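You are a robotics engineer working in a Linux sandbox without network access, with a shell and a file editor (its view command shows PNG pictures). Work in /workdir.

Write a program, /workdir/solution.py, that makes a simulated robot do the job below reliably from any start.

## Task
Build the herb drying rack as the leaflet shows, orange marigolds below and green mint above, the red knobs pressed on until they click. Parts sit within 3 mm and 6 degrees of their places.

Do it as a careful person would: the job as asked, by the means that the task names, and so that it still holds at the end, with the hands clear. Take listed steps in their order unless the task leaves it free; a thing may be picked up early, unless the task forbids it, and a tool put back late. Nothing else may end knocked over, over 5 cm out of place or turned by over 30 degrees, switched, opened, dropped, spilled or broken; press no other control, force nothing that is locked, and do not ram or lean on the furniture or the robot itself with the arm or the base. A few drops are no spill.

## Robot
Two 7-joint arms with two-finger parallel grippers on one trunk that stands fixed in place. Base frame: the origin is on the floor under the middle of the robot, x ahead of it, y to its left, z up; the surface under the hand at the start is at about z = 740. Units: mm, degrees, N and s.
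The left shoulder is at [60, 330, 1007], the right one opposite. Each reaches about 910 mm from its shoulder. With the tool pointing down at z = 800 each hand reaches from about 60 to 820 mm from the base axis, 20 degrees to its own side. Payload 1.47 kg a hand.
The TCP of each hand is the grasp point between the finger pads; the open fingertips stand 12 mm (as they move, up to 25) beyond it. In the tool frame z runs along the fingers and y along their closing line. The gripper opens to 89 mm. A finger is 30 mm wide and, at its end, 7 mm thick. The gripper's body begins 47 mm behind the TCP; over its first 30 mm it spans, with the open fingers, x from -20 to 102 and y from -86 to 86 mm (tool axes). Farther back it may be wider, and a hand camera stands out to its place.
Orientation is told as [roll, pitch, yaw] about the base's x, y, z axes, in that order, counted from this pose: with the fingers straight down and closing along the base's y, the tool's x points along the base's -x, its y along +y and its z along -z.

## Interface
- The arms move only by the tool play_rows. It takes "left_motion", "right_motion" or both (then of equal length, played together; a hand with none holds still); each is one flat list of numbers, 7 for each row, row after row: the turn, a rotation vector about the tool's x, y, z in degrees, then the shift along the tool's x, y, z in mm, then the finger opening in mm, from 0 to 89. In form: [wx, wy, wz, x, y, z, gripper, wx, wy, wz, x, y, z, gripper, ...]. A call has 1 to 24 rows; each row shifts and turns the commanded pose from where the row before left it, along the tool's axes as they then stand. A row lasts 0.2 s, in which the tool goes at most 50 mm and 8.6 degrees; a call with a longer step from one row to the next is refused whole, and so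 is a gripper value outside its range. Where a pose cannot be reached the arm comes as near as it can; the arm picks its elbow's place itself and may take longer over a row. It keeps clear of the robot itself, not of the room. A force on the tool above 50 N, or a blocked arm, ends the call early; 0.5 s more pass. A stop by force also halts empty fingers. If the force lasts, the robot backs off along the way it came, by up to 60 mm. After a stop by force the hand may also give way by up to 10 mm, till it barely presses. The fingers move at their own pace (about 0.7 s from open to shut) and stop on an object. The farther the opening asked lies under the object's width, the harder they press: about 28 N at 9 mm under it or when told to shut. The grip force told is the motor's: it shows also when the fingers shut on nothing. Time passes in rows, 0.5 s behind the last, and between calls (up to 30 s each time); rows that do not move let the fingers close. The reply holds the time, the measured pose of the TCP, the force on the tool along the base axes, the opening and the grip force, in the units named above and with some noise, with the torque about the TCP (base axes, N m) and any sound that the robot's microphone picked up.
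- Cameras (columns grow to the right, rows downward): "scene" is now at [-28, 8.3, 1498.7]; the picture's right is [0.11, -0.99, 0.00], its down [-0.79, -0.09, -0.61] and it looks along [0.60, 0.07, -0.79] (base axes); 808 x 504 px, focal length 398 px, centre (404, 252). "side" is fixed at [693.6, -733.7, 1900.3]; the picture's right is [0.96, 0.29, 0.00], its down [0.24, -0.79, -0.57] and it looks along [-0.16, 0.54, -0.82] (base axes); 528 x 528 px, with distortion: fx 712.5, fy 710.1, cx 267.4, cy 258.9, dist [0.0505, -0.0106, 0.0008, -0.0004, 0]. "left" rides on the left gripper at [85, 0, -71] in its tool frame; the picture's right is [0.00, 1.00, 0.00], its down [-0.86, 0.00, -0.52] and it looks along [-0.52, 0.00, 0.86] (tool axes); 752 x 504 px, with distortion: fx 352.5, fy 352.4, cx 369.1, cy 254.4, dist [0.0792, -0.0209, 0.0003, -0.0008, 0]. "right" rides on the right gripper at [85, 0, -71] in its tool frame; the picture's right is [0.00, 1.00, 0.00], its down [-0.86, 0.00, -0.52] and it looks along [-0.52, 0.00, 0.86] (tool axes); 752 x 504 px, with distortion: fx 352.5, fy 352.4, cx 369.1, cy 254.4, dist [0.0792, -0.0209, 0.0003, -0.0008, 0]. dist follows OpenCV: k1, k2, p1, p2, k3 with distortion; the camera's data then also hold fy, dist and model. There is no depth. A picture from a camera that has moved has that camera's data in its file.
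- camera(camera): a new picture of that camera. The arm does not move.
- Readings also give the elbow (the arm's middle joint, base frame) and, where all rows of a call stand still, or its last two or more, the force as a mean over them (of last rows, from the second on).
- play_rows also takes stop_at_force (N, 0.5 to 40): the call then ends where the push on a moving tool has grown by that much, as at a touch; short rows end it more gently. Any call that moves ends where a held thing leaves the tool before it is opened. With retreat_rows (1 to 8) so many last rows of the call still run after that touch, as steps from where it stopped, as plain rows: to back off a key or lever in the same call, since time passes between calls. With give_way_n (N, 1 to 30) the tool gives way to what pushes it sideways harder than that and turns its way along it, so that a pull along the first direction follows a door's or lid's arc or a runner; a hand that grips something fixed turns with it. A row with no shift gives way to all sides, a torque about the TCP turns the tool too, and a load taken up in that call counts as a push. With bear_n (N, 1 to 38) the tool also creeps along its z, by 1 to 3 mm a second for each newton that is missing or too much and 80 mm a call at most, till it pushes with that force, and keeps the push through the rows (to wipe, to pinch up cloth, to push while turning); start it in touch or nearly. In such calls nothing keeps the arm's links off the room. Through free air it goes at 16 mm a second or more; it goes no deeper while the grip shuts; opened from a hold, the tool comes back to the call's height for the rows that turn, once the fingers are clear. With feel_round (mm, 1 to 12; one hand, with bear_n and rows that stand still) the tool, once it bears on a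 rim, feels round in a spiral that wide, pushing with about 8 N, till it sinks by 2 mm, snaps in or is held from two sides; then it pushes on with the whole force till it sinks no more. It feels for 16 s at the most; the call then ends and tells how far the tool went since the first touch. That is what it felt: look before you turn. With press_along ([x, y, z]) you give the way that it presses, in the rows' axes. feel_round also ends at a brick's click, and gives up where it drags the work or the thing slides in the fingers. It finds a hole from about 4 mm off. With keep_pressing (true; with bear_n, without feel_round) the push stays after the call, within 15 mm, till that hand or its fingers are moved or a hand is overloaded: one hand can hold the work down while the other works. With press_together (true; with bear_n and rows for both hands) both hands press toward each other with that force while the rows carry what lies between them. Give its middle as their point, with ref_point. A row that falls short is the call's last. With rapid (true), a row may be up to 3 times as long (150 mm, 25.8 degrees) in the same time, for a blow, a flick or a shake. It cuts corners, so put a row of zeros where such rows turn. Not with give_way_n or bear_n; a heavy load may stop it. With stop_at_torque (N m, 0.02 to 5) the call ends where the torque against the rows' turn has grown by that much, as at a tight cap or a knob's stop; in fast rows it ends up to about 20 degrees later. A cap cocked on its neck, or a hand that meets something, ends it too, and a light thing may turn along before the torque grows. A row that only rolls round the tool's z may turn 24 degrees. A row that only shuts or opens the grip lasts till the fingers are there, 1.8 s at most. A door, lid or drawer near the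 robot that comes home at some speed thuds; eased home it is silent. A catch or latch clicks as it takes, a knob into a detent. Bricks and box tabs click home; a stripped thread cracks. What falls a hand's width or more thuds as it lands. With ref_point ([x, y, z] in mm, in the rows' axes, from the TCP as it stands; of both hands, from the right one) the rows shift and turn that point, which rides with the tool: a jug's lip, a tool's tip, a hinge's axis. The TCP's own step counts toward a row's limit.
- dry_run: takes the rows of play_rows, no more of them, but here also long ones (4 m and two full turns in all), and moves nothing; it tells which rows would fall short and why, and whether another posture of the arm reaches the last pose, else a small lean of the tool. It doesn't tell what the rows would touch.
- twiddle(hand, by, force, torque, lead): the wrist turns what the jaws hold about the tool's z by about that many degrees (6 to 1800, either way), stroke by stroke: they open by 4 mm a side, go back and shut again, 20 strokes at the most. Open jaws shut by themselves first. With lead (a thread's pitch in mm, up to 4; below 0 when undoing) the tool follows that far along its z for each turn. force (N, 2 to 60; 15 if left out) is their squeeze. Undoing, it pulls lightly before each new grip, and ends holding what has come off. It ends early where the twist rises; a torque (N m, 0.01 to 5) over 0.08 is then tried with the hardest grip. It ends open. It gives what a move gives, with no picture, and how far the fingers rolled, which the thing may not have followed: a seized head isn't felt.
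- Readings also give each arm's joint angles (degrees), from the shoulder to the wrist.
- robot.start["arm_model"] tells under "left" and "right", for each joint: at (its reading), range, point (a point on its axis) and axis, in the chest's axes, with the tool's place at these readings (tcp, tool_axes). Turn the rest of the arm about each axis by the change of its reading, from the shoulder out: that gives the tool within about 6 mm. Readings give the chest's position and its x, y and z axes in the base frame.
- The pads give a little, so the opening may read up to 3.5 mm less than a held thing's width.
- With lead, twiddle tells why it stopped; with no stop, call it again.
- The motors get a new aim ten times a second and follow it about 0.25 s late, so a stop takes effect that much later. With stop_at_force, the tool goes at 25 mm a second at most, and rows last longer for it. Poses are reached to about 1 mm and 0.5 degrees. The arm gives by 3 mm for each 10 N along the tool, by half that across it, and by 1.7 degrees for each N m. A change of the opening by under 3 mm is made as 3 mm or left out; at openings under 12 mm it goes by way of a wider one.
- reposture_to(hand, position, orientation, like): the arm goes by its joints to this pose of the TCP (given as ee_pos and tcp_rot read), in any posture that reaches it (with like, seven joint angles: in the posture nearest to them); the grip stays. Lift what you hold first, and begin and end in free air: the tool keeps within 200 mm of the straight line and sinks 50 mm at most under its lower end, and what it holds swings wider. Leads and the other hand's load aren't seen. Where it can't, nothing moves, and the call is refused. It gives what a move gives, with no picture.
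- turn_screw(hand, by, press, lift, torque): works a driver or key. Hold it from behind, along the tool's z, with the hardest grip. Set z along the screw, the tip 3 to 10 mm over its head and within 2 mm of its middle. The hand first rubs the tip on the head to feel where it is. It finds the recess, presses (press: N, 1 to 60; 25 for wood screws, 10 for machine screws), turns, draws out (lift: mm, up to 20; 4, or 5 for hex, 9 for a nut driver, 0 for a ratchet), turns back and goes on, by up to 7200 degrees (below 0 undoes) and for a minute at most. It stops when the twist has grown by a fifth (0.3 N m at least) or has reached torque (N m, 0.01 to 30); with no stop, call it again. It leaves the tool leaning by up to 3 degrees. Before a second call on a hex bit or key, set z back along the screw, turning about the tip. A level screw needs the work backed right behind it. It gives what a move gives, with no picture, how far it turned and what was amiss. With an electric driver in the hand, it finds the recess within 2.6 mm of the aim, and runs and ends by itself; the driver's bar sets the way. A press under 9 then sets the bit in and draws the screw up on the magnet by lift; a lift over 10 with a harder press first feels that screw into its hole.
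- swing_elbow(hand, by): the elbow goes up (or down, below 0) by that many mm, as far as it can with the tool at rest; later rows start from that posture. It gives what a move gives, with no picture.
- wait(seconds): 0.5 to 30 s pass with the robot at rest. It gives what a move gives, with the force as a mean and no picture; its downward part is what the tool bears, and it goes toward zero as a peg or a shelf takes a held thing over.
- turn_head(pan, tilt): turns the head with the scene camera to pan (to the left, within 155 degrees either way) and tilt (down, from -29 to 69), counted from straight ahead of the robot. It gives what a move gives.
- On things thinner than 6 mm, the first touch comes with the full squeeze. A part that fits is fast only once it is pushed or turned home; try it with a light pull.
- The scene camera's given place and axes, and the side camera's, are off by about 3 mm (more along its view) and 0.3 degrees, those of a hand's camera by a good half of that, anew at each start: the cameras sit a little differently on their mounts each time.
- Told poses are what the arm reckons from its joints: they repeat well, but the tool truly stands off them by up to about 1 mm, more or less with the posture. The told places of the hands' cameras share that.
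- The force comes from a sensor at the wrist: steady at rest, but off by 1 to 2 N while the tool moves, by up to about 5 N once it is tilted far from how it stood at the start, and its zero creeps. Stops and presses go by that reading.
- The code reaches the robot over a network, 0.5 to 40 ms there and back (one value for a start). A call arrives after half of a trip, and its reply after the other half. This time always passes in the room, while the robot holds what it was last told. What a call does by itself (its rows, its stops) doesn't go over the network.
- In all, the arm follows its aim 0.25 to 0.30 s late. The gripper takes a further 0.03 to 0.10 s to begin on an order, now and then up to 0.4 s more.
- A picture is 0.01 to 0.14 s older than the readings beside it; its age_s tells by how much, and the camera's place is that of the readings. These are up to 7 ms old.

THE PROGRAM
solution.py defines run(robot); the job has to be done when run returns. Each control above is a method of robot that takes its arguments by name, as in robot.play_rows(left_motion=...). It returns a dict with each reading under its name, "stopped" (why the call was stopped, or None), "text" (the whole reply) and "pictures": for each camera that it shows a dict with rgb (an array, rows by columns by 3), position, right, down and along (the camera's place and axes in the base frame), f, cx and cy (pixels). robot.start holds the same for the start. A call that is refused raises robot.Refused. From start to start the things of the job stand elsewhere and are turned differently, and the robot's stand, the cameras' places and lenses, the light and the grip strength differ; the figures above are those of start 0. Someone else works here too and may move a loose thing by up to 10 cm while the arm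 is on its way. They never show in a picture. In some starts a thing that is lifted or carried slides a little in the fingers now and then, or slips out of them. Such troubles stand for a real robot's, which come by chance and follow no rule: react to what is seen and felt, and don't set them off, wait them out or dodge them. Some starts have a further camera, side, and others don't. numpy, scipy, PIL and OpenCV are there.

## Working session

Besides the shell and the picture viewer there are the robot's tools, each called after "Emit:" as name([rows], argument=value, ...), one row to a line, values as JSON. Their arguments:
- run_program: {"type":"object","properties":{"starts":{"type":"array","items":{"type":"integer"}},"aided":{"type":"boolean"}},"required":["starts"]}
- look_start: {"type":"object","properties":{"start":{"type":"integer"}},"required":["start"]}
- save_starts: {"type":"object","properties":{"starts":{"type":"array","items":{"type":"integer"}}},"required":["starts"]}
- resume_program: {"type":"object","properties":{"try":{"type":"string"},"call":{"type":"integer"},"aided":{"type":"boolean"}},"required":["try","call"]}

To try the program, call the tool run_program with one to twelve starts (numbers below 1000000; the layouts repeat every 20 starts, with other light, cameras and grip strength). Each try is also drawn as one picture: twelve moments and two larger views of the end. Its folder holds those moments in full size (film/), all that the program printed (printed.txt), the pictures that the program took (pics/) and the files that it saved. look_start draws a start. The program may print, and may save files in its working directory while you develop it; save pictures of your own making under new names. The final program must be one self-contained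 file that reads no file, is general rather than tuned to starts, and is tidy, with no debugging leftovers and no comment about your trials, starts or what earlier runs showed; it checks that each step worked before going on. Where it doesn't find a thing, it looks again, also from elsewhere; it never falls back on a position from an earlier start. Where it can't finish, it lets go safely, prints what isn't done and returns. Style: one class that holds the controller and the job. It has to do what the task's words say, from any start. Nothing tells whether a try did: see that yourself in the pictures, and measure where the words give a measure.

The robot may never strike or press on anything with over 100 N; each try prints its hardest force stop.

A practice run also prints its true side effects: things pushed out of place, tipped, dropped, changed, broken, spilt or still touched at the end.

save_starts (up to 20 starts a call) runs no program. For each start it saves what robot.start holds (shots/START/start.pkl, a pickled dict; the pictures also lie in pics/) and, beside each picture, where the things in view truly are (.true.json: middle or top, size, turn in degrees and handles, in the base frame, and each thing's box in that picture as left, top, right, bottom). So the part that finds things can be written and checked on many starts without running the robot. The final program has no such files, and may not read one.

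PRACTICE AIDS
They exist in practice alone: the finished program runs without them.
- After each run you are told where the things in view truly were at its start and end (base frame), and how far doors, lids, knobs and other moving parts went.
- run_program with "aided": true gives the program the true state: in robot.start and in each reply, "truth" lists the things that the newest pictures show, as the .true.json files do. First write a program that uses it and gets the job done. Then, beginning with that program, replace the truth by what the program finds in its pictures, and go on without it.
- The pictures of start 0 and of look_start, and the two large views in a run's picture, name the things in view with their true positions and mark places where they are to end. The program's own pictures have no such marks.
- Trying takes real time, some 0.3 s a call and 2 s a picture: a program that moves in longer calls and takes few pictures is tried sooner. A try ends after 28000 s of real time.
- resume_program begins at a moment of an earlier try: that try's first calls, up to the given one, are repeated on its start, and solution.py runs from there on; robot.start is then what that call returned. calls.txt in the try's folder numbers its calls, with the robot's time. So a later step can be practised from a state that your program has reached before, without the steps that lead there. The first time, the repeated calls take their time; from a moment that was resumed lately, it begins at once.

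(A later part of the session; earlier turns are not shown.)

View /tmp/a.png

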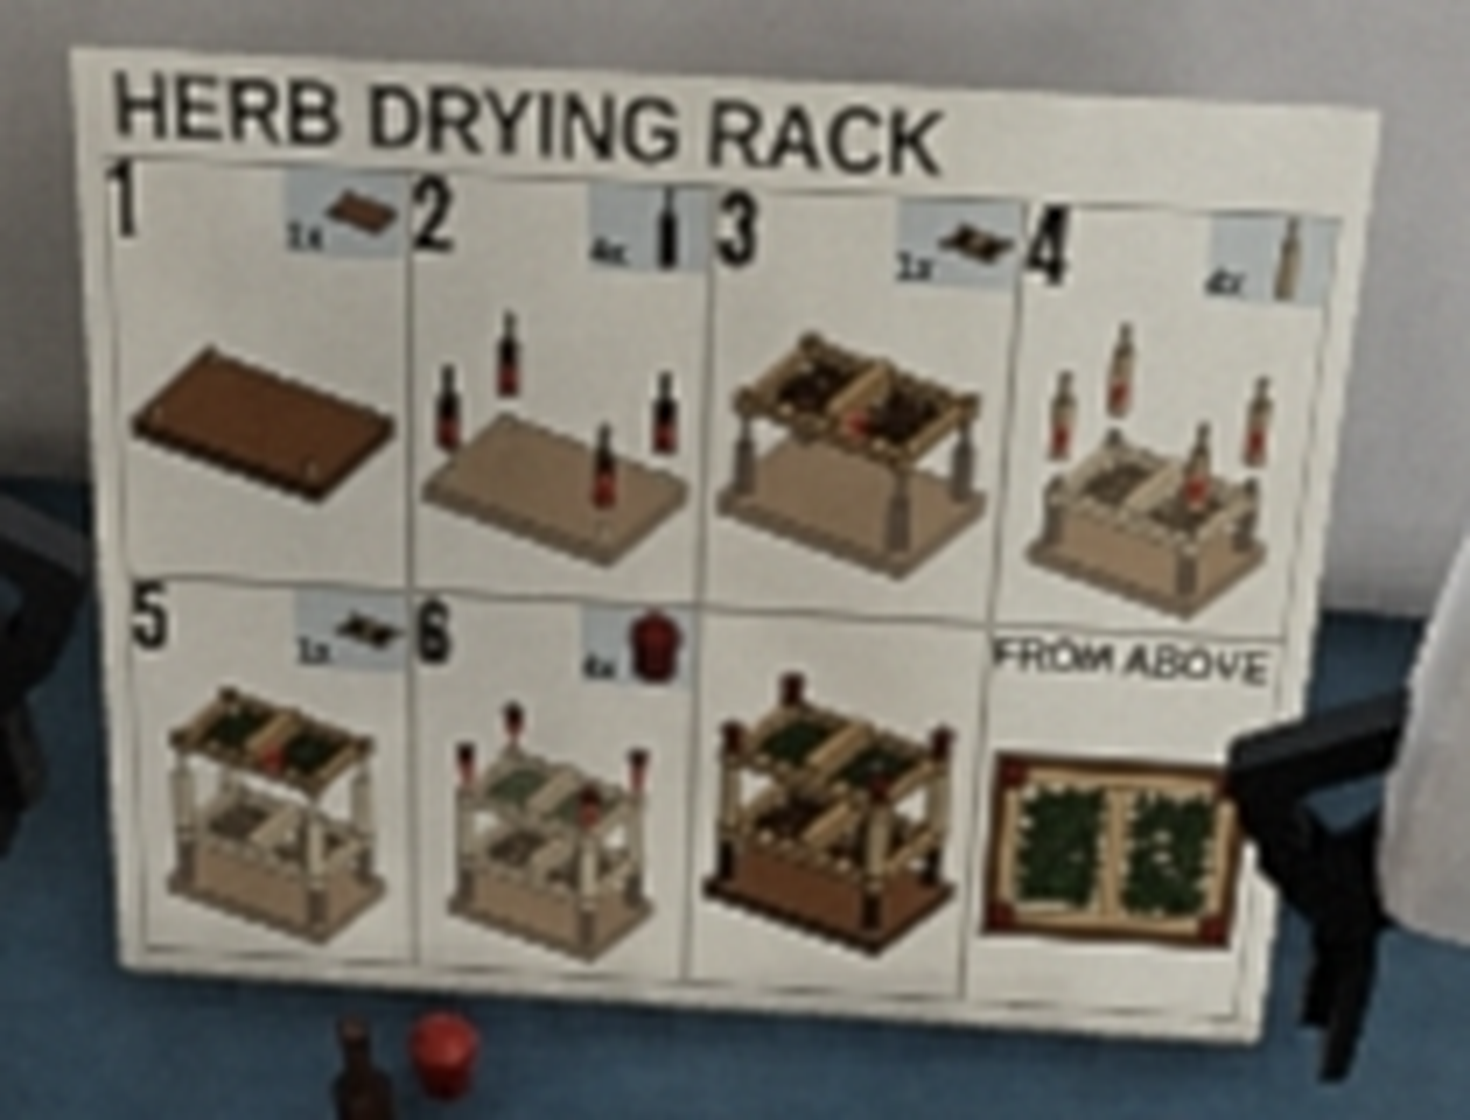

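View /tmp/b.png

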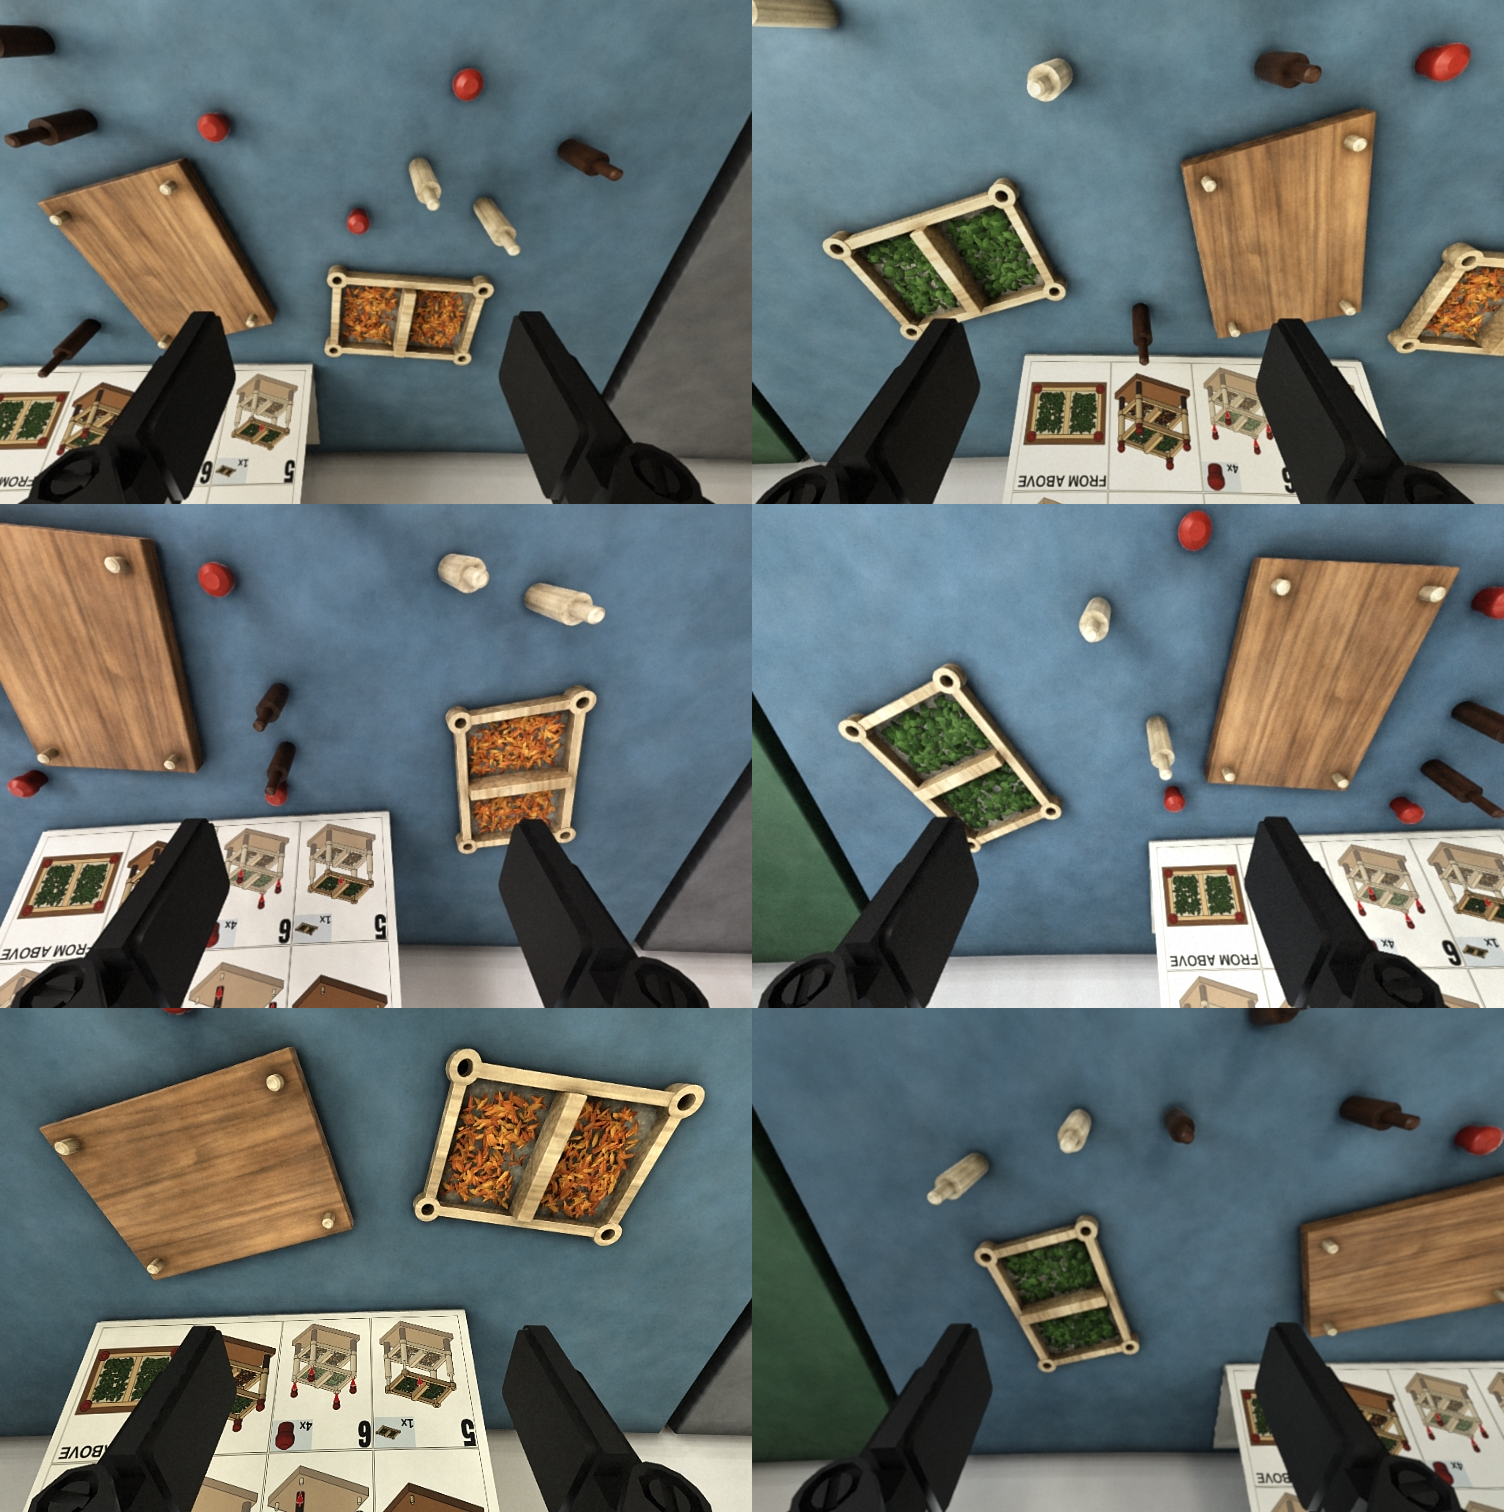

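```bash
cd /workdir; python3 -c "
from PIL import Image
W=Image.new('RGB',(520*4,330*5))
for j in range(20):
    W.paste(Image.open(f'shots/{j}/pics/000_scene.png').crop((140,60,740,440)).resize((520,330),Image.LANCZOS),((j%4)*520,(j//4)*330))
W.save(f'/tmp/m0.png')
"
python3 - <<'E'
import pickle
for i in range(20):
    s=pickle.load(open(f'/workdir/shots/{i}/start.pkl','rb'))
    p=s['pictures'] if 'pictures' in s else s
    print(i,[ (c,p[c]['rgb'].shape[:2],p[c]['f'],p[c]['cx'],p[c]['cy'],list(p[c].get('dist',[]))[:2] and [float(x) for x in p[c]['dist'][:2]]) for c in ('scene','left','right') if c in p], s['left_joint angles'],s['right_joint angles'])
print(s.keys())
E
```

```text
0 [('scene', (504, 808), 398.4, 404.0, 252.0, []), ('left', (504, 752), 352.5, 369.1, 254.4, [0.0792, -0.0209]), ('right', (504, 752), 352.5, 369.1, 254.4, [0.0792, -0.0209])] [75.3, -44.6, -54.2, 126.1, -35.0, 84.9, -145.8] [45.8, -15.2, -7.7, 114.3, -2.0, 80.7, -141.2]
1 [('scene', (504, 808), 305.0, 404.0, 252.0, []), ('left', (504, 752), 352.5, 369.1, 254.4, [0.0792, -0.0209]), ('right', (504, 752), 352.5, 369.1, 254.4, [0.0792, -0.0209])] [-59.2, -37.6, 44.5, 129.6, 25.7, 80.3, 154.0] [26.8, 3.8, 9.3, 107.5, -0.5, 68.7, -143.6]
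2 [('scene', (504, 808), 394.7, 404.0, 252.0, []), ('left', (504, 752), 352.5, 369.1, 254.4, [0.0792, -0.0209]), ('right', (504, 752), 352.5, 369.1, 254.4, [0.0792, -0.0209])] [68.0, -27.2, -56.6, 122.0, -23.1, 74.8, -159.1] [28.6, -5.3, 1.0, 116.1, 0.1, 69.3, -150.4]
3 [('scene', (504, 808), 395.1, 404.0, 252.0, []), ('left', (504, 752), 352.5, 369.1, 254.4, [0.0792, -0.0209]), ('right', (504, 752), 352.5, 369.1, 254.4, [0.0792, -0.0209])] [-24.1, -12.0, 7.3, 119.5, 1.6, 72.5, 162.5] [28.8, 5.5, 8.9, 103.2, -0.9, 71.4, -142.1]
4 [('scene', (504, 808), 419.4, 404.0, 252.0, []), ('left', (504, 752), 352.5, 369.1, 254.4, [0.0792, -0.0209]), ('right', (504, 752), 352.5, 369.1, 254.4, [0.0792, -0.0209])] [52.7, -32.2, -42.7, 130.6, -22.0, 75.3, -159.3] [26.4, -1.7, 5.6, 113.6, 0.2, 68.1, -148.1]
5 [('scene', (504, 808), 368.0, 404.0, 252.0, []), ('left', (504, 752), 352.5, 369.1, 254.4, [0.0792, -0.0209]), ('right', (504, 752), 352.5, 369.1, 254.4, [0.0792, -0.0209])] [106.3, -45.2, -81.2, 105.8, -44.8, 85.0, -146.2] [54.5, -10.5, -25.3, 117.6, -4.7, 71.7, -149.1]
6 [('scene', (504, 808), 417.7, 404.0, 252.0, []), ('left', (504, 752), 352.5, 369.1, 254.4, [0.0792, -0.0209]), ('right', (504, 752), 352.5, 369.1, 254.4, [0.0792, -0.0209])] [82.0, -45.5, -45.4, 123.7, -30.6, 91.5, -134.3] [46.0, -15.1, -7.9, 113.3, -2.1, 81.7, -141.3]
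7 [('scene', (504, 808), 407.6, 404.0, 252.0, []), ('left', (504, 752), 352.5, 369.1, 254.4, [0.0792, -0.0209]), ('right', (504, 752), 352.5, 369.1, 254.4, [0.0792, -0.0209])] [38.1, -20.3, -15.3, 121.5, -5.4, 78.2, -155.2] [83.6, -17.0, -52.7, 124.2, -14.6, 67.0, -142.1]
8 [('scene', (504, 808), 358.1, 404.0, 252.0, []), ('left', (504, 752), 352.5, 369.1, 254.4, [0.0792, -0.0209]), ('right', (504, 752), 352.5, 369.1, 254.4, [0.0792, -0.0209])] [14.8, 2.2, 12.5, 107.0, -0.5, 70.8, -152.5] [80.0, -34.7, -44.6, 116.5, -23.5, 89.8, -138.9]
9 [('scene', (504, 808), 339.3, 404.0, 252.0, []), ('left', (504, 752), 352.5, 369.1, 254.4, [0.0792, -0.0209]), ('right', (504, 752), 352.5, 369.1, 254.4, [0.0792, -0.0209])] [39.3, -15.5, -14.0, 115.6, -3.7, 79.5, -153.4] [79.1, -35.6, -47.6, 126.7, -26.0, 80.1, -137.8]
10 [('scene', (504, 808), 382.2, 404.0, 252.0, []), ('left', (504, 752), 352.5, 369.1, 254.4, [0.0792, -0.0209]), ('right', (504, 752), 352.5, 369.1, 254.4, [0.0792, -0.0209])] [28.3, -21.1, -19.2, 125.9, -7.1, 74.3, -167.7] [83.7, -26.5, -49.2, 117.3, -20.1, 81.3, -139.3]
11 [('scene', (504, 808), 319.2, 404.0, 252.0, []), ('left', (504, 752), 352.5, 369.1, 254.4, [0.0792, -0.0209]), ('right', (504, 752), 352.5, 369.1, 254.4, [0.0792, -0.0209])] [68.5, -26.8, -48.9, 117.3, -20.1, 81.6, -154.1] [60.6, -24.9, -22.6, 120.9, -9.1, 82.4, -138.7]
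12 [('scene', (504, 808), 357.6, 404.0, 252.0, []), ('left', (504, 752), 352.5, 369.1, 254.4, [0.0792, -0.0209]), ('right', (504, 752), 352.5, 369.1, 254.4, [0.0792, -0.0209])] [39.2, -15.2, -13.8, 114.4, -3.6, 80.4, -153.5] [91.0, -43.0, -54.9, 115.5, -34.0, 92.2, -136.7]
13 [('scene', (504, 808), 392.7, 404.0, 252.0, []), ('left', (504, 752), 352.5, 369.1, 254.4, [0.0792, -0.0209]), ('right', (504, 752), 352.5, 369.1, 254.4, [0.0792, -0.0209])] [36.5, -25.5, -16.6, 127.3, -7.2, 77.4, -156.9] [48.0, -18.8, -11.1, 119.1, -3.7, 79.3, -141.9]
14 [('scene', (504, 808), 345.7, 404.0, 252.0, []), ('left', (504, 752), 352.5, 369.1, 254.4, [0.0792, -0.0209]), ('right', (504, 752), 352.5, 369.1, 254.4, [0.0792, -0.0209])] [39.7, -14.9, -14.2, 118.0, -3.7, 76.4, -153.1] [75.5, -40.2, -44.4, 127.5, -27.0, 84.2, -138.4]
15 [('scene', (504, 808), 310.2, 404.0, 252.0, []), ('left', (504, 752), 352.5, 369.1, 254.4, [0.0792, -0.0209]), ('right', (504, 752), 352.5, 369.1, 254.4, [0.0792, -0.0209])] [-71.2, -21.2, 44.7, 123.0, 15.4, 72.9, 146.9] [38.0, -7.3, 3.5, 108.8, 0.5, 78.4, -138.6]
16 [('scene', (504, 808), 328.7, 404.0, 252.0, []), ('left', (504, 752), 352.5, 369.1, 254.4, [0.0792, -0.0209]), ('right', (504, 752), 352.5, 369.1, 254.4, [0.0792, -0.0209])] [39.7, -12.9, -13.6, 121.4, -3.2, 71.2, -152.5] [85.2, -23.0, -49.9, 113.3, -17.6, 82.3, -139.9]
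17 [('scene', (504, 808), 302.4, 404.0, 252.0, []), ('left', (504, 752), 352.5, 369.1, 254.4, [0.0792, -0.0209]), ('right', (504, 752), 352.5, 369.1, 254.4, [0.0792, -0.0209])] [69.8, -28.0, -54.9, 116.3, -22.9, 81.3, -158.0] [52.1, -9.9, -24.2, 123.9, -4.4, 65.2, -149.9]
18 [('scene', (504, 808), 380.8, 404.0, 252.0, []), ('left', (504, 752), 352.5, 369.1, 254.4, [0.0792, -0.0209]), ('right', (504, 752), 352.5, 369.1, 254.4, [0.0792, -0.0209])] [71.4, -21.2, -50.3, 116.5, -16.5, 77.9, -153.4] [81.7, -27.1, -49.9, 123.7, -21.1, 75.5, -139.3]
19 [('scene', (504, 808), 347.1, 404.0, 252.0, []), ('left', (504, 752), 352.5, 369.1, 254.4, [0.0792, -0.0209]), ('right', (504, 752), 352.5, 369.1, 254.4, [0.0792, -0.0209])] [39.4, -11.1, -13.2, 125.0, -2.7, 65.8, -152.5] [83.2, -21.0, -49.7, 117.3, -16.2, 77.2, -141.0]
dict_keys(['stopped', 'text', 'time_s', 'left_ee_pos', 'left_tcp_rot', 'left_ft_force', 'left_ft_torque', 'left_grip_width', 'left_grasp_force', 'left_joint angles', 'left_elbow', 'right_ee_pos', 'right_tcp_rot', 'right_ft_force', 'right_ft_torque', 'right_grip_width', 'right_grasp_force', 'right_joint angles', 'right_elbow', 'chest position', 'chest axes', 'head pan, tilt', 'pictures', 'arm_model'])
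```

View /tmp/m0.png

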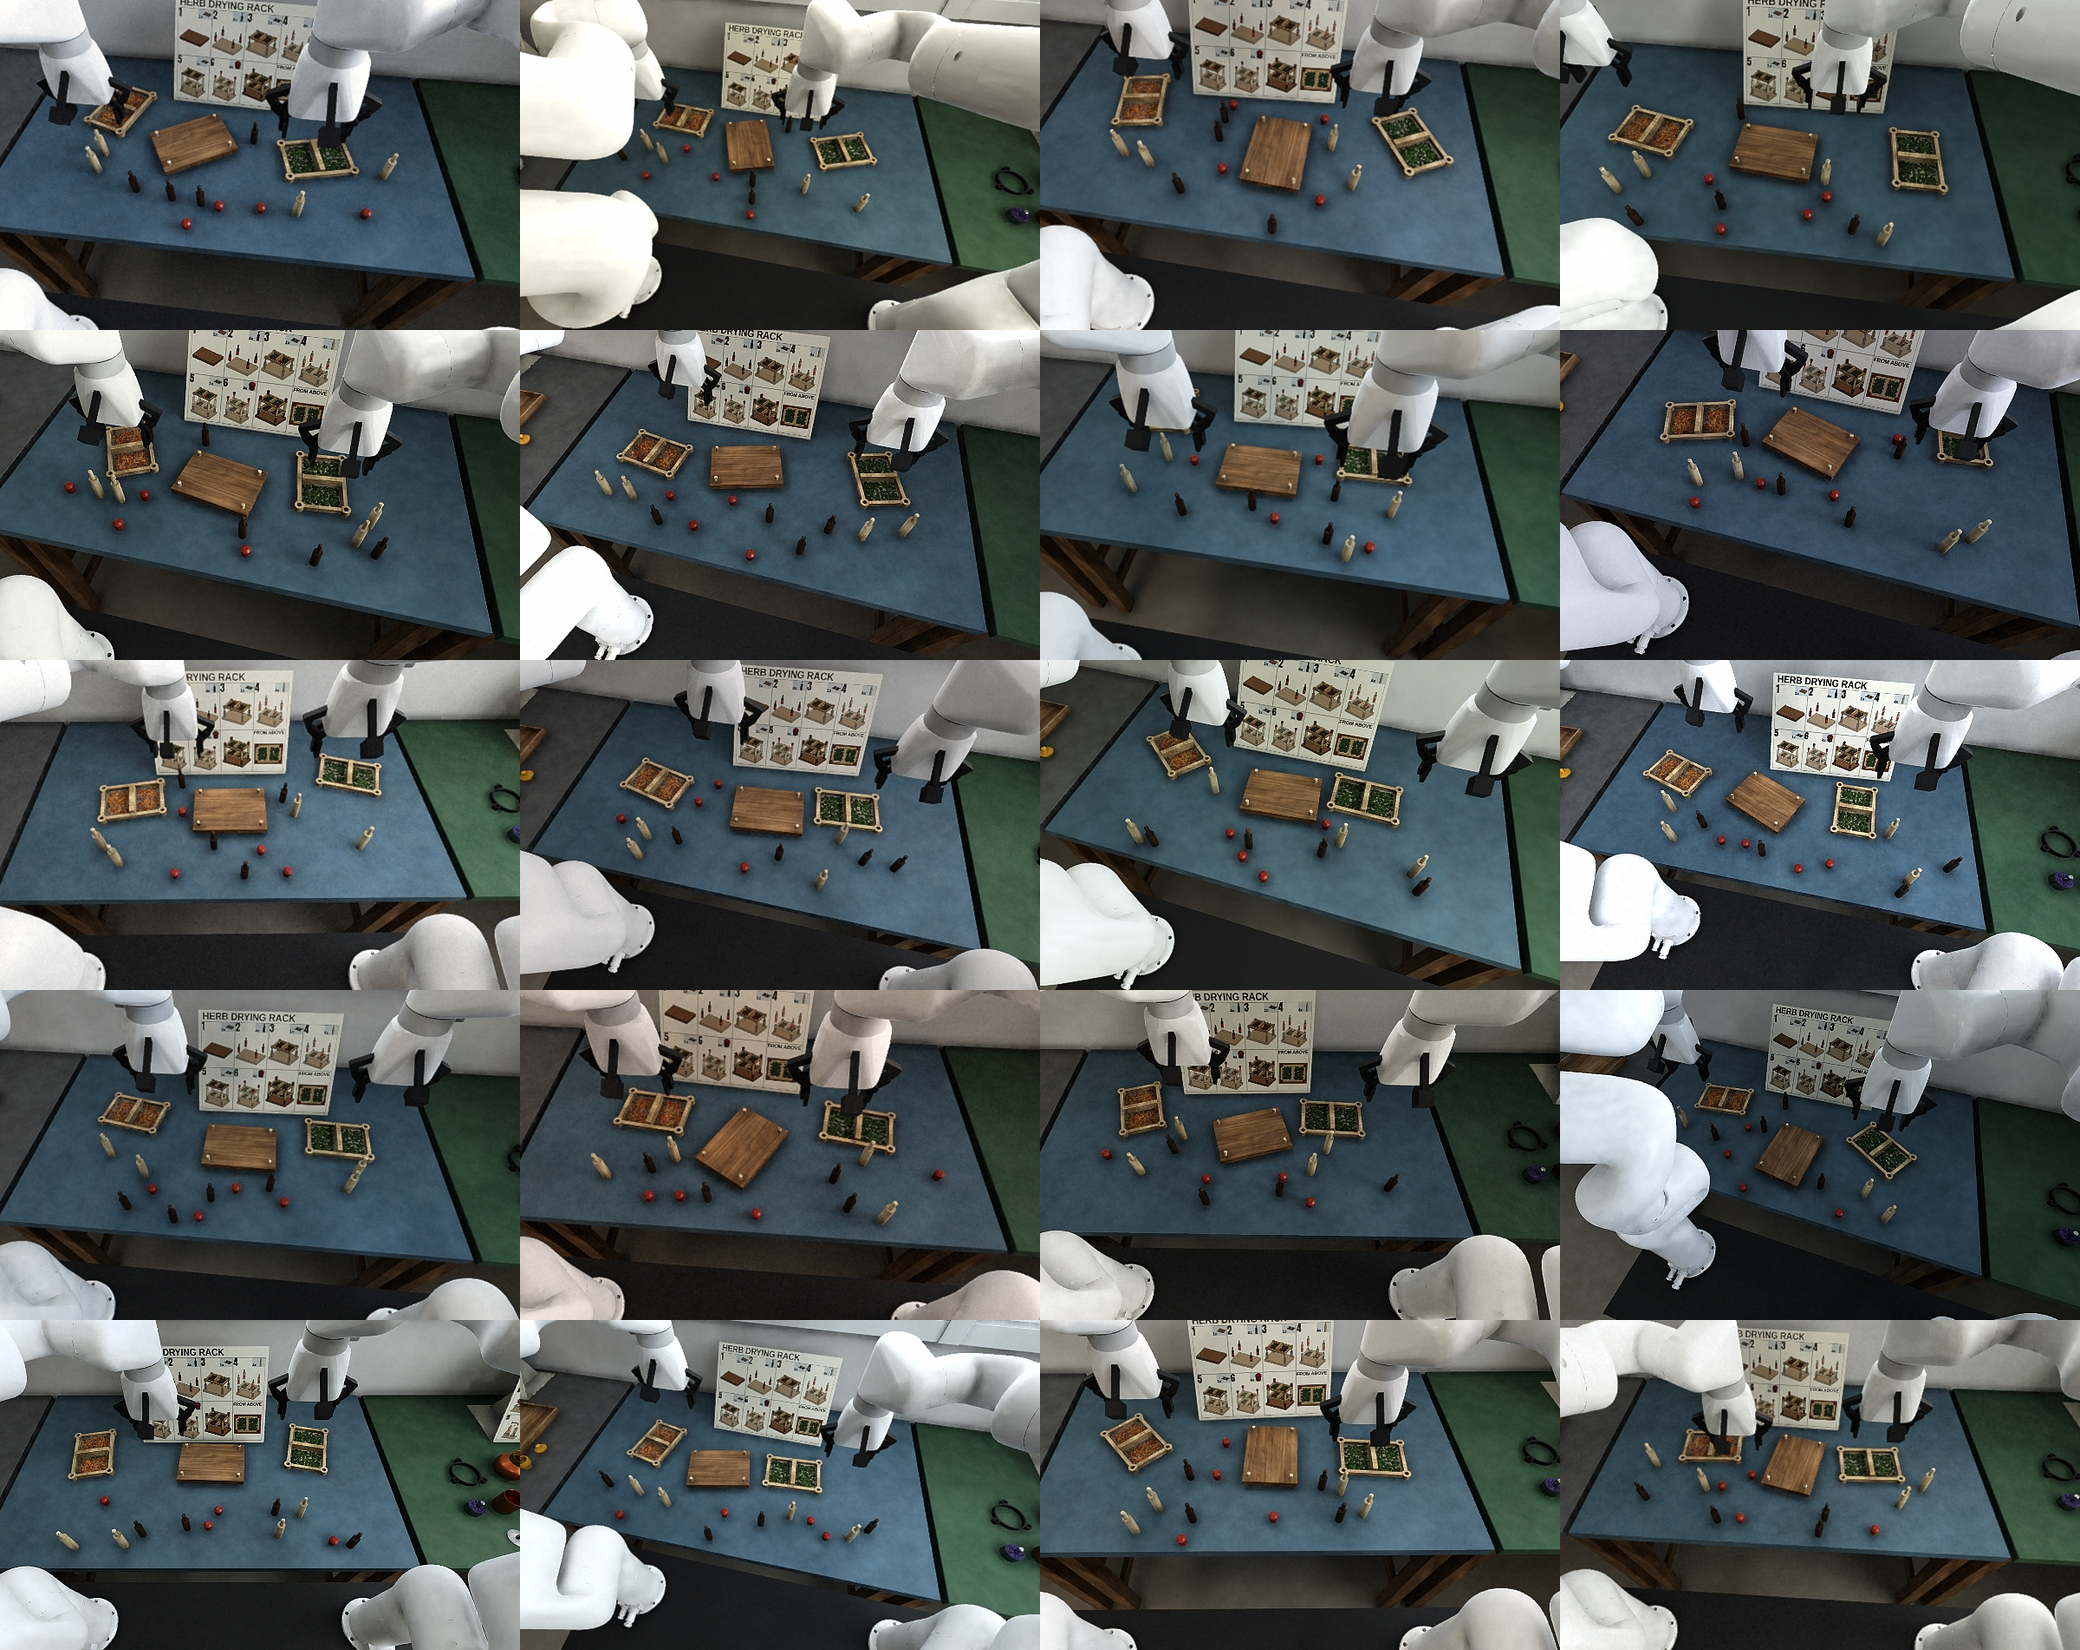

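```bash
cd /workdir; mkdir -p dev; cat > dev/base.py <<'E'
import numpy as np, cv2, pickle, time
from scipy.spatial.transform import Rotation as Rot
R0=np.diag([-1.,1.,-1.])
def rpy(r): return Rot.from_euler('xyz',r,degrees=True).as_matrix()@R0
def to_rpy(R): return Rot.from_matrix(R@R0.T).as_euler('xyz',degrees=True)
class X:
    def __init__(s,robot):
        s.robot=robot; s.r=robot.start; s.grip={'left':89,'right':89}; s.log=[]
    def pose(s,h): return np.array(s.r[h+'_ee_pos'],float), rpy(s.r[h+'_tcp_rot'])
    def call(s,name,show=False,**kw):
        t=time.time()
        r=getattr(s.robot,name)(**kw)
        if 'left_ee_pos' in r: s.r=r
        if show: print(name,r['text'],list(r.keys()),list(r.get('pictures',{}).keys()),'real',time.time()-t)
        return r
    def rows(s,h,p1,R1,grip=None,step=40,astep=8,n=None):
        p,R=s.pose(h); g=s.grip[h] if grip is None else grip; s.grip[h]=g
        w=Rot.from_matrix(R.T@R1).as_rotvec(degrees=True); d=np.array(p1)-p
        n=n or max(1,int(np.ceil(max(np.linalg.norm(d)/step,np.linalg.norm(w)/astep))))
        out=[]
        for i in range(n):
            out.append([*(w/n),*(R.T@d/n),g]); R=R@Rot.from_rotvec(w/n,degrees=True).as_matrix()
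        return out
    def go(s,h,p1,rot,grip=None,step=40,show=False,**kw):
        R1=rpy(rot) if np.ndim(rot)==1 else rot
        rows=s.rows(h,p1,R1,grip,step)
        for i in range(0,len(rows),24):
            r=s.call('play_rows',show=show,**{h+'_motion':[float(v) for x in rows[i:i+24] for v in x]},**kw)
            if r['stopped']: break
        print(h,'to',np.round(p1,1),np.round(to_rpy(R1),1),'->',r[h+'_ee_pos'],r[h+'_tcp_rot'],'F',r[h+'_ft_force'],'w',r[h+'_grip_width'],r[h+'_grasp_force'],'q',r[h+'_joint angles'],r['stopped'],'t',r['time_s'])
        return r
    def setgrip(s,h,g,show=False):
        s.grip[h]=g
        r=s.call('play_rows',show=show,**{h+'_motion':[0,0,0,0,0,0,g]})
        print(h,'grip',g,'->',r[h+'_grip_width'],r[h+'_grasp_force'],r[h+'_ft_force'],r[h+'_ee_pos'],'t',r['time_s'])
        return r
    def snap(s,c,tag='',show=False):
        r=s.call('camera',show=show,camera=c)
        s.log.append((tag,c,r)); print('snap',len(s.log)-1,tag,c)
        return r
    def save(s): pickle.dump(s.log,open('log.pkl','wb'))
    def things(s,name):
        return [t for t in s.robot.start['truth'] if t['name']==name]
E
cat dev/base.py > solution.py; cat >> solution.py <<'E'
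def run(robot):
    x=X(robot)
    print(robot.start['truth'])
    print([a for a in dir(robot) if not a.startswith('_')])
    h='right'
    x.go(h,[400,-114,900],[0,0,0],show=True)
    x.snap(h,'long',show=True)
    r=x.call('dry_run',show=True,right_motion=[0,0,90,0,0,0,89,0,0,90,0,0,0,89])
    r=x.call('dry_run',show=True,right_motion=[0,0,-90,0,0,0,89,0,0,-90,0,0,0,89])
    x.go(h,[417,-114,860],[0,0,0]); x.snap(h,'long')
    x.go(h,[417,-114,800],[0,0,0]); x.snap(h,'long')
    x.setgrip(h,0,show=True); x.snap(h,'long held')
    x.go(h,[417,-114,1000],[0,0,0]); x.snap(h,'long held')
    # show the underside to the left camera
    x.go(h,[450,-20,1020],[80,0,0]); 
    x.go('left',[450,190,1060],[0,0,0])
    x.snap('scene','show')
    x.go('left',[500,130,1000],[-50,0,0])
    x.snap('left','under')
    x.go('left',[450,250,1000],[0,0,0])
    x.go(h,[417,-114,950],[0,0,0])
    x.go(h,[417,-114,806],[0,0,0])
    x.go(h,[417,-114,795],[0,0,0],step=2,stop_at_force=3,show=True)
    x.setgrip(h,60)
    x.go(h,[417,-114,900],[0,0,0])
    x.go(h,[560,-150,850],[0,0,0],grip=89); x.snap(h,'screen')
    x.go(h,[540,-90,800],[0,0,0],grip=89); x.snap(h,'screen')
    x.go(h,[540,-90,900],[0,0,0])
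    x.go('left',[560,200,850],[0,0,0]); x.snap('left','base')
    x.go('left',[540,225,800],[0,0,0]); x.snap('left','base')
    x.go('left',[540,225,900],[0,0,0]); 
    x.go('left',[441,300,900],[0,0,0]); 
    x.go('left',[441,300,810],[0,0,0]); x.snap('left','short')
    x.go('left',[441,300,785],[0,0,0]); x.snap('left','short')
    x.setgrip('left',0)
    x.setgrip('left',89)
    x.go('left',[441,300,900],[0,0,0]); 
    x.go(h,[427,-281,900],[0,0,0])
    x.go(h,[427,-281,768],[0,0,0]); x.snap(h,'knob')
    x.setgrip(h,0); x.snap(h,'knob')
    x.setgrip(h,60)
    x.go(h,[427,-281,900],[0,0,0])
    x.save()
E
```

```text
(no output)
```

Emit:
run_program(starts=[0], aided=true)

```text
start 0: the program ran to its end; ended at 47 s after 48 calls; force stops 0; side effects: none; picture: runs/002_start0/film.png
truly, at the start (base frame, mm): drying rack base middle [609.0, 178.0, 758.0], turned 120.0 degrees; marigold screen middle [727.0, 424.0, 753.0], turned 161.0 degrees; mint screen middle [596.0, -170.0, 753.0], turned -77.0 degrees; short post middle [418.0, 125.0, 780.0], turned -42.0 degrees; long post middle [489.0, 419.0, 789.0], turned -121.0 degrees; short post middle [425.0, 202.0, 780.0], turned 36.0 degrees; long post middle [417.0, -114.0, 789.0], turned -104.0 degrees; short post middle [441.0, 300.0, 780.0], turned -68.0 degrees; long post middle [548.0, 418.0, 789.0], turned -113.0 degrees; short post middle [641.0, 7.0, 780.0], turned 88.0 degrees; long post middle [555.0, -347.0, 789.0], turned -56.0 degrees; post knob middle [427.0, -281.0, 754.0], turned 136.0 degrees; post knob middle [407.0, 79.0, 754.0], turned -176.0 degrees; post knob middle [350.0, 149.0, 754.0], turned 32.0 degrees; post knob middle [414.0, -25.0, 754.0],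 turned 168.0 degrees
truly, at the end (base frame, mm): drying rack base middle [609.0, 178.0, 758.0], turned 120.0 degrees; marigold screen middle [727.0, 424.0, 753.0], turned 161.0 degrees; mint screen middle [596.0, -170.0, 753.0], turned -77.0 degrees; short post middle [418.0, 125.0, 780.0], turned -42.0 degrees; long post middle [489.0, 419.0, 789.0], turned -121.0 degrees; short post middle [425.0, 202.0, 780.0], turned 36.0 degrees; long post middle [417.0, -113.0, 789.0], turned -104.0 degrees; short post middle [441.0, 300.0, 780.0], turned -68.0 degrees; long post middle [548.0, 418.0, 789.0], turned -113.0 degrees; short post middle [641.0, 7.0, 780.0], turned 88.0 degrees; long post middle [555.0, -347.0, 789.0], turned -56.0 degrees; post knob middle [427.0, -281.0, 754.0], turned 136.0 degrees; post knob middle [407.0, 79.0, 754.0], turned -176.0 degrees; post knob middle [350.0, 149.0, 754.0], turned 32.0 degrees; post knob middle [414.0, -25.0, 754.0], turned 168.0 degrees
25.3
snap 7 screen right
right to [540 -90 800] [0. 0. 0.] -> [540.3, -90.0, 800.5] [-0.3, -0.1, -0.2] F [-0.3, -0.4, -0.3] w 88.8 0.0 q [58.1, 30.3, -34.1, 111.5, 23.1, 45.1, -168.8] None t 26.6
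snap 8 screen right
right to [540 -90 900] [0. 0. 0.] -> [539.4, -90.0, 900.1] [0.4, -0.1, 0.4] F [-0.3, -0.1, 0.0] w 88.8 0.1 q [61.5, 20.2, -39.0, 107.5, 15.3, 57.2, -164.4] None t 27.8
left to [560 200 850] [0. 0. 0.] -> [560.2, 199.7, 850.3] [-0.1, 0.1, 0.0] F [0.1, -0.5, 0.0] w 88.8 0.1 q [139.3, -32.5, -118.3, 113.6, -34.9, 55.1, -141.5] None t 29.4
snap 9 base left
left to [540 225 800] [0. 0. 0.] -> [539.1, 225.1, 799.8] [-0.2, -0.1, -0.1] F [-0.3, -0.2, -0.4] w 88.8 0.0 q [136.2, -34.2, -120.9, 121.2, -40.8, 47.3, -139.5] None t 30.5
snap 10 base left
left to [540 225 900] [0. 0. 0.] -> [540.6, 224.4, 899.6] [0.3, -0.1, 0.0] F [-0.2, 0.0, -0.4] w 88.8 0.0 q [126.6, -23.9, -108.0, 117.0, -27.3, 58.3, -147.8] None t 31.7
left to [441 300 900] [0. 0. 0.] -> [441.0, 299.5, 900.7] [-0.2, -0.1, 0.0] F [0.0, -0.3, -0.2] w 88.8 0.1 q [72.5, -28.0, -64.5, 139.6, -30.1, 57.0, -151.7] None t 33.1
left to [441 300 810] [0. 0. 0.] -> [440.2, 301.4, 809.9] [0.0, 0.3, 0.1] F [0.1, -0.4, 0.4] w 88.8 0.0 q [94.5, -15.2, -92.2, 145.4, -25.7, 37.1, -156.6] None t 34.3
snap 11 short left
left to [441 300 785] [0. 0. 0.] -> [441.4, 299.6, 785.3] [0.1, -0.2, -0.1] F [-0.2, 0.0, 0.2] w 88.8 0.1 q [108.9, -16.4, -107.5, 145.7, -30.2, 32.7, -153.4] None t 35.1
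snap 12 short left
left grip 0 -> 20.8 28.1 [-0.2, -0.2, 0.1] [441.4, 300.0, 785.3] t 36.6
left grip 89 -> 88.4 0.1 [-0.2, -0.2, 0.0] [441.4, 300.0, 785.3] t 38.0
left to [441 300 900] [0. 0. 0.] -> [441.2, 299.3, 900.0] [0.0, -0.1, 0.0] F [-0.2, 0.0, -0.1] w 88.4 0.2 q [72.0, -27.2, -64.0, 139.6, -29.4, 56.7, -152.1] None t 39.2
right to [ 427 -281  900] [0. 0. 0.] -> [426.6, -281.1, 899.7] [0.0, -0.3, -0.1] F [-0.5, -0.1, -0.1] w 88.8 0.0 q [55.4, -20.6, -46.3, 143.1, -18.7, 52.6, -157.4] None t 41.1
right to [ 427 -281  768] [0. 0. 0.] -> [427.9, -280.7, 768.5] [-0.1, 0.1, -0.1] F [-0.3, -0.1, 0.1] w 88.8 0.0 q [22.0, 5.8, -13.9, 149.4, 3.0, 25.1, -174.5] None t 42.9
snap 13 knob right
right grip 0 -> 23.6 27.5 [-0.5, -0.1, 0.2] [427.6, -280.8, 768.4] t 44.4
snap 14 knob right
right grip 60 -> 60.0 0.0 [-0.5, -0.1, 0.3] [427.7, -280.8, 768.4] t 45.6
right to [ 427 -281  900] [0. 0. 0.] -> [426.3, -281.4, 899.8] [-0.1, 0.1, -0.1] F [-0.4, 0.0, -0.4] w 60.0 0.1 q [21.4, -14.4, -13.4, 143.3, -4.4, 50.9, -168.8] None t 47.0
```

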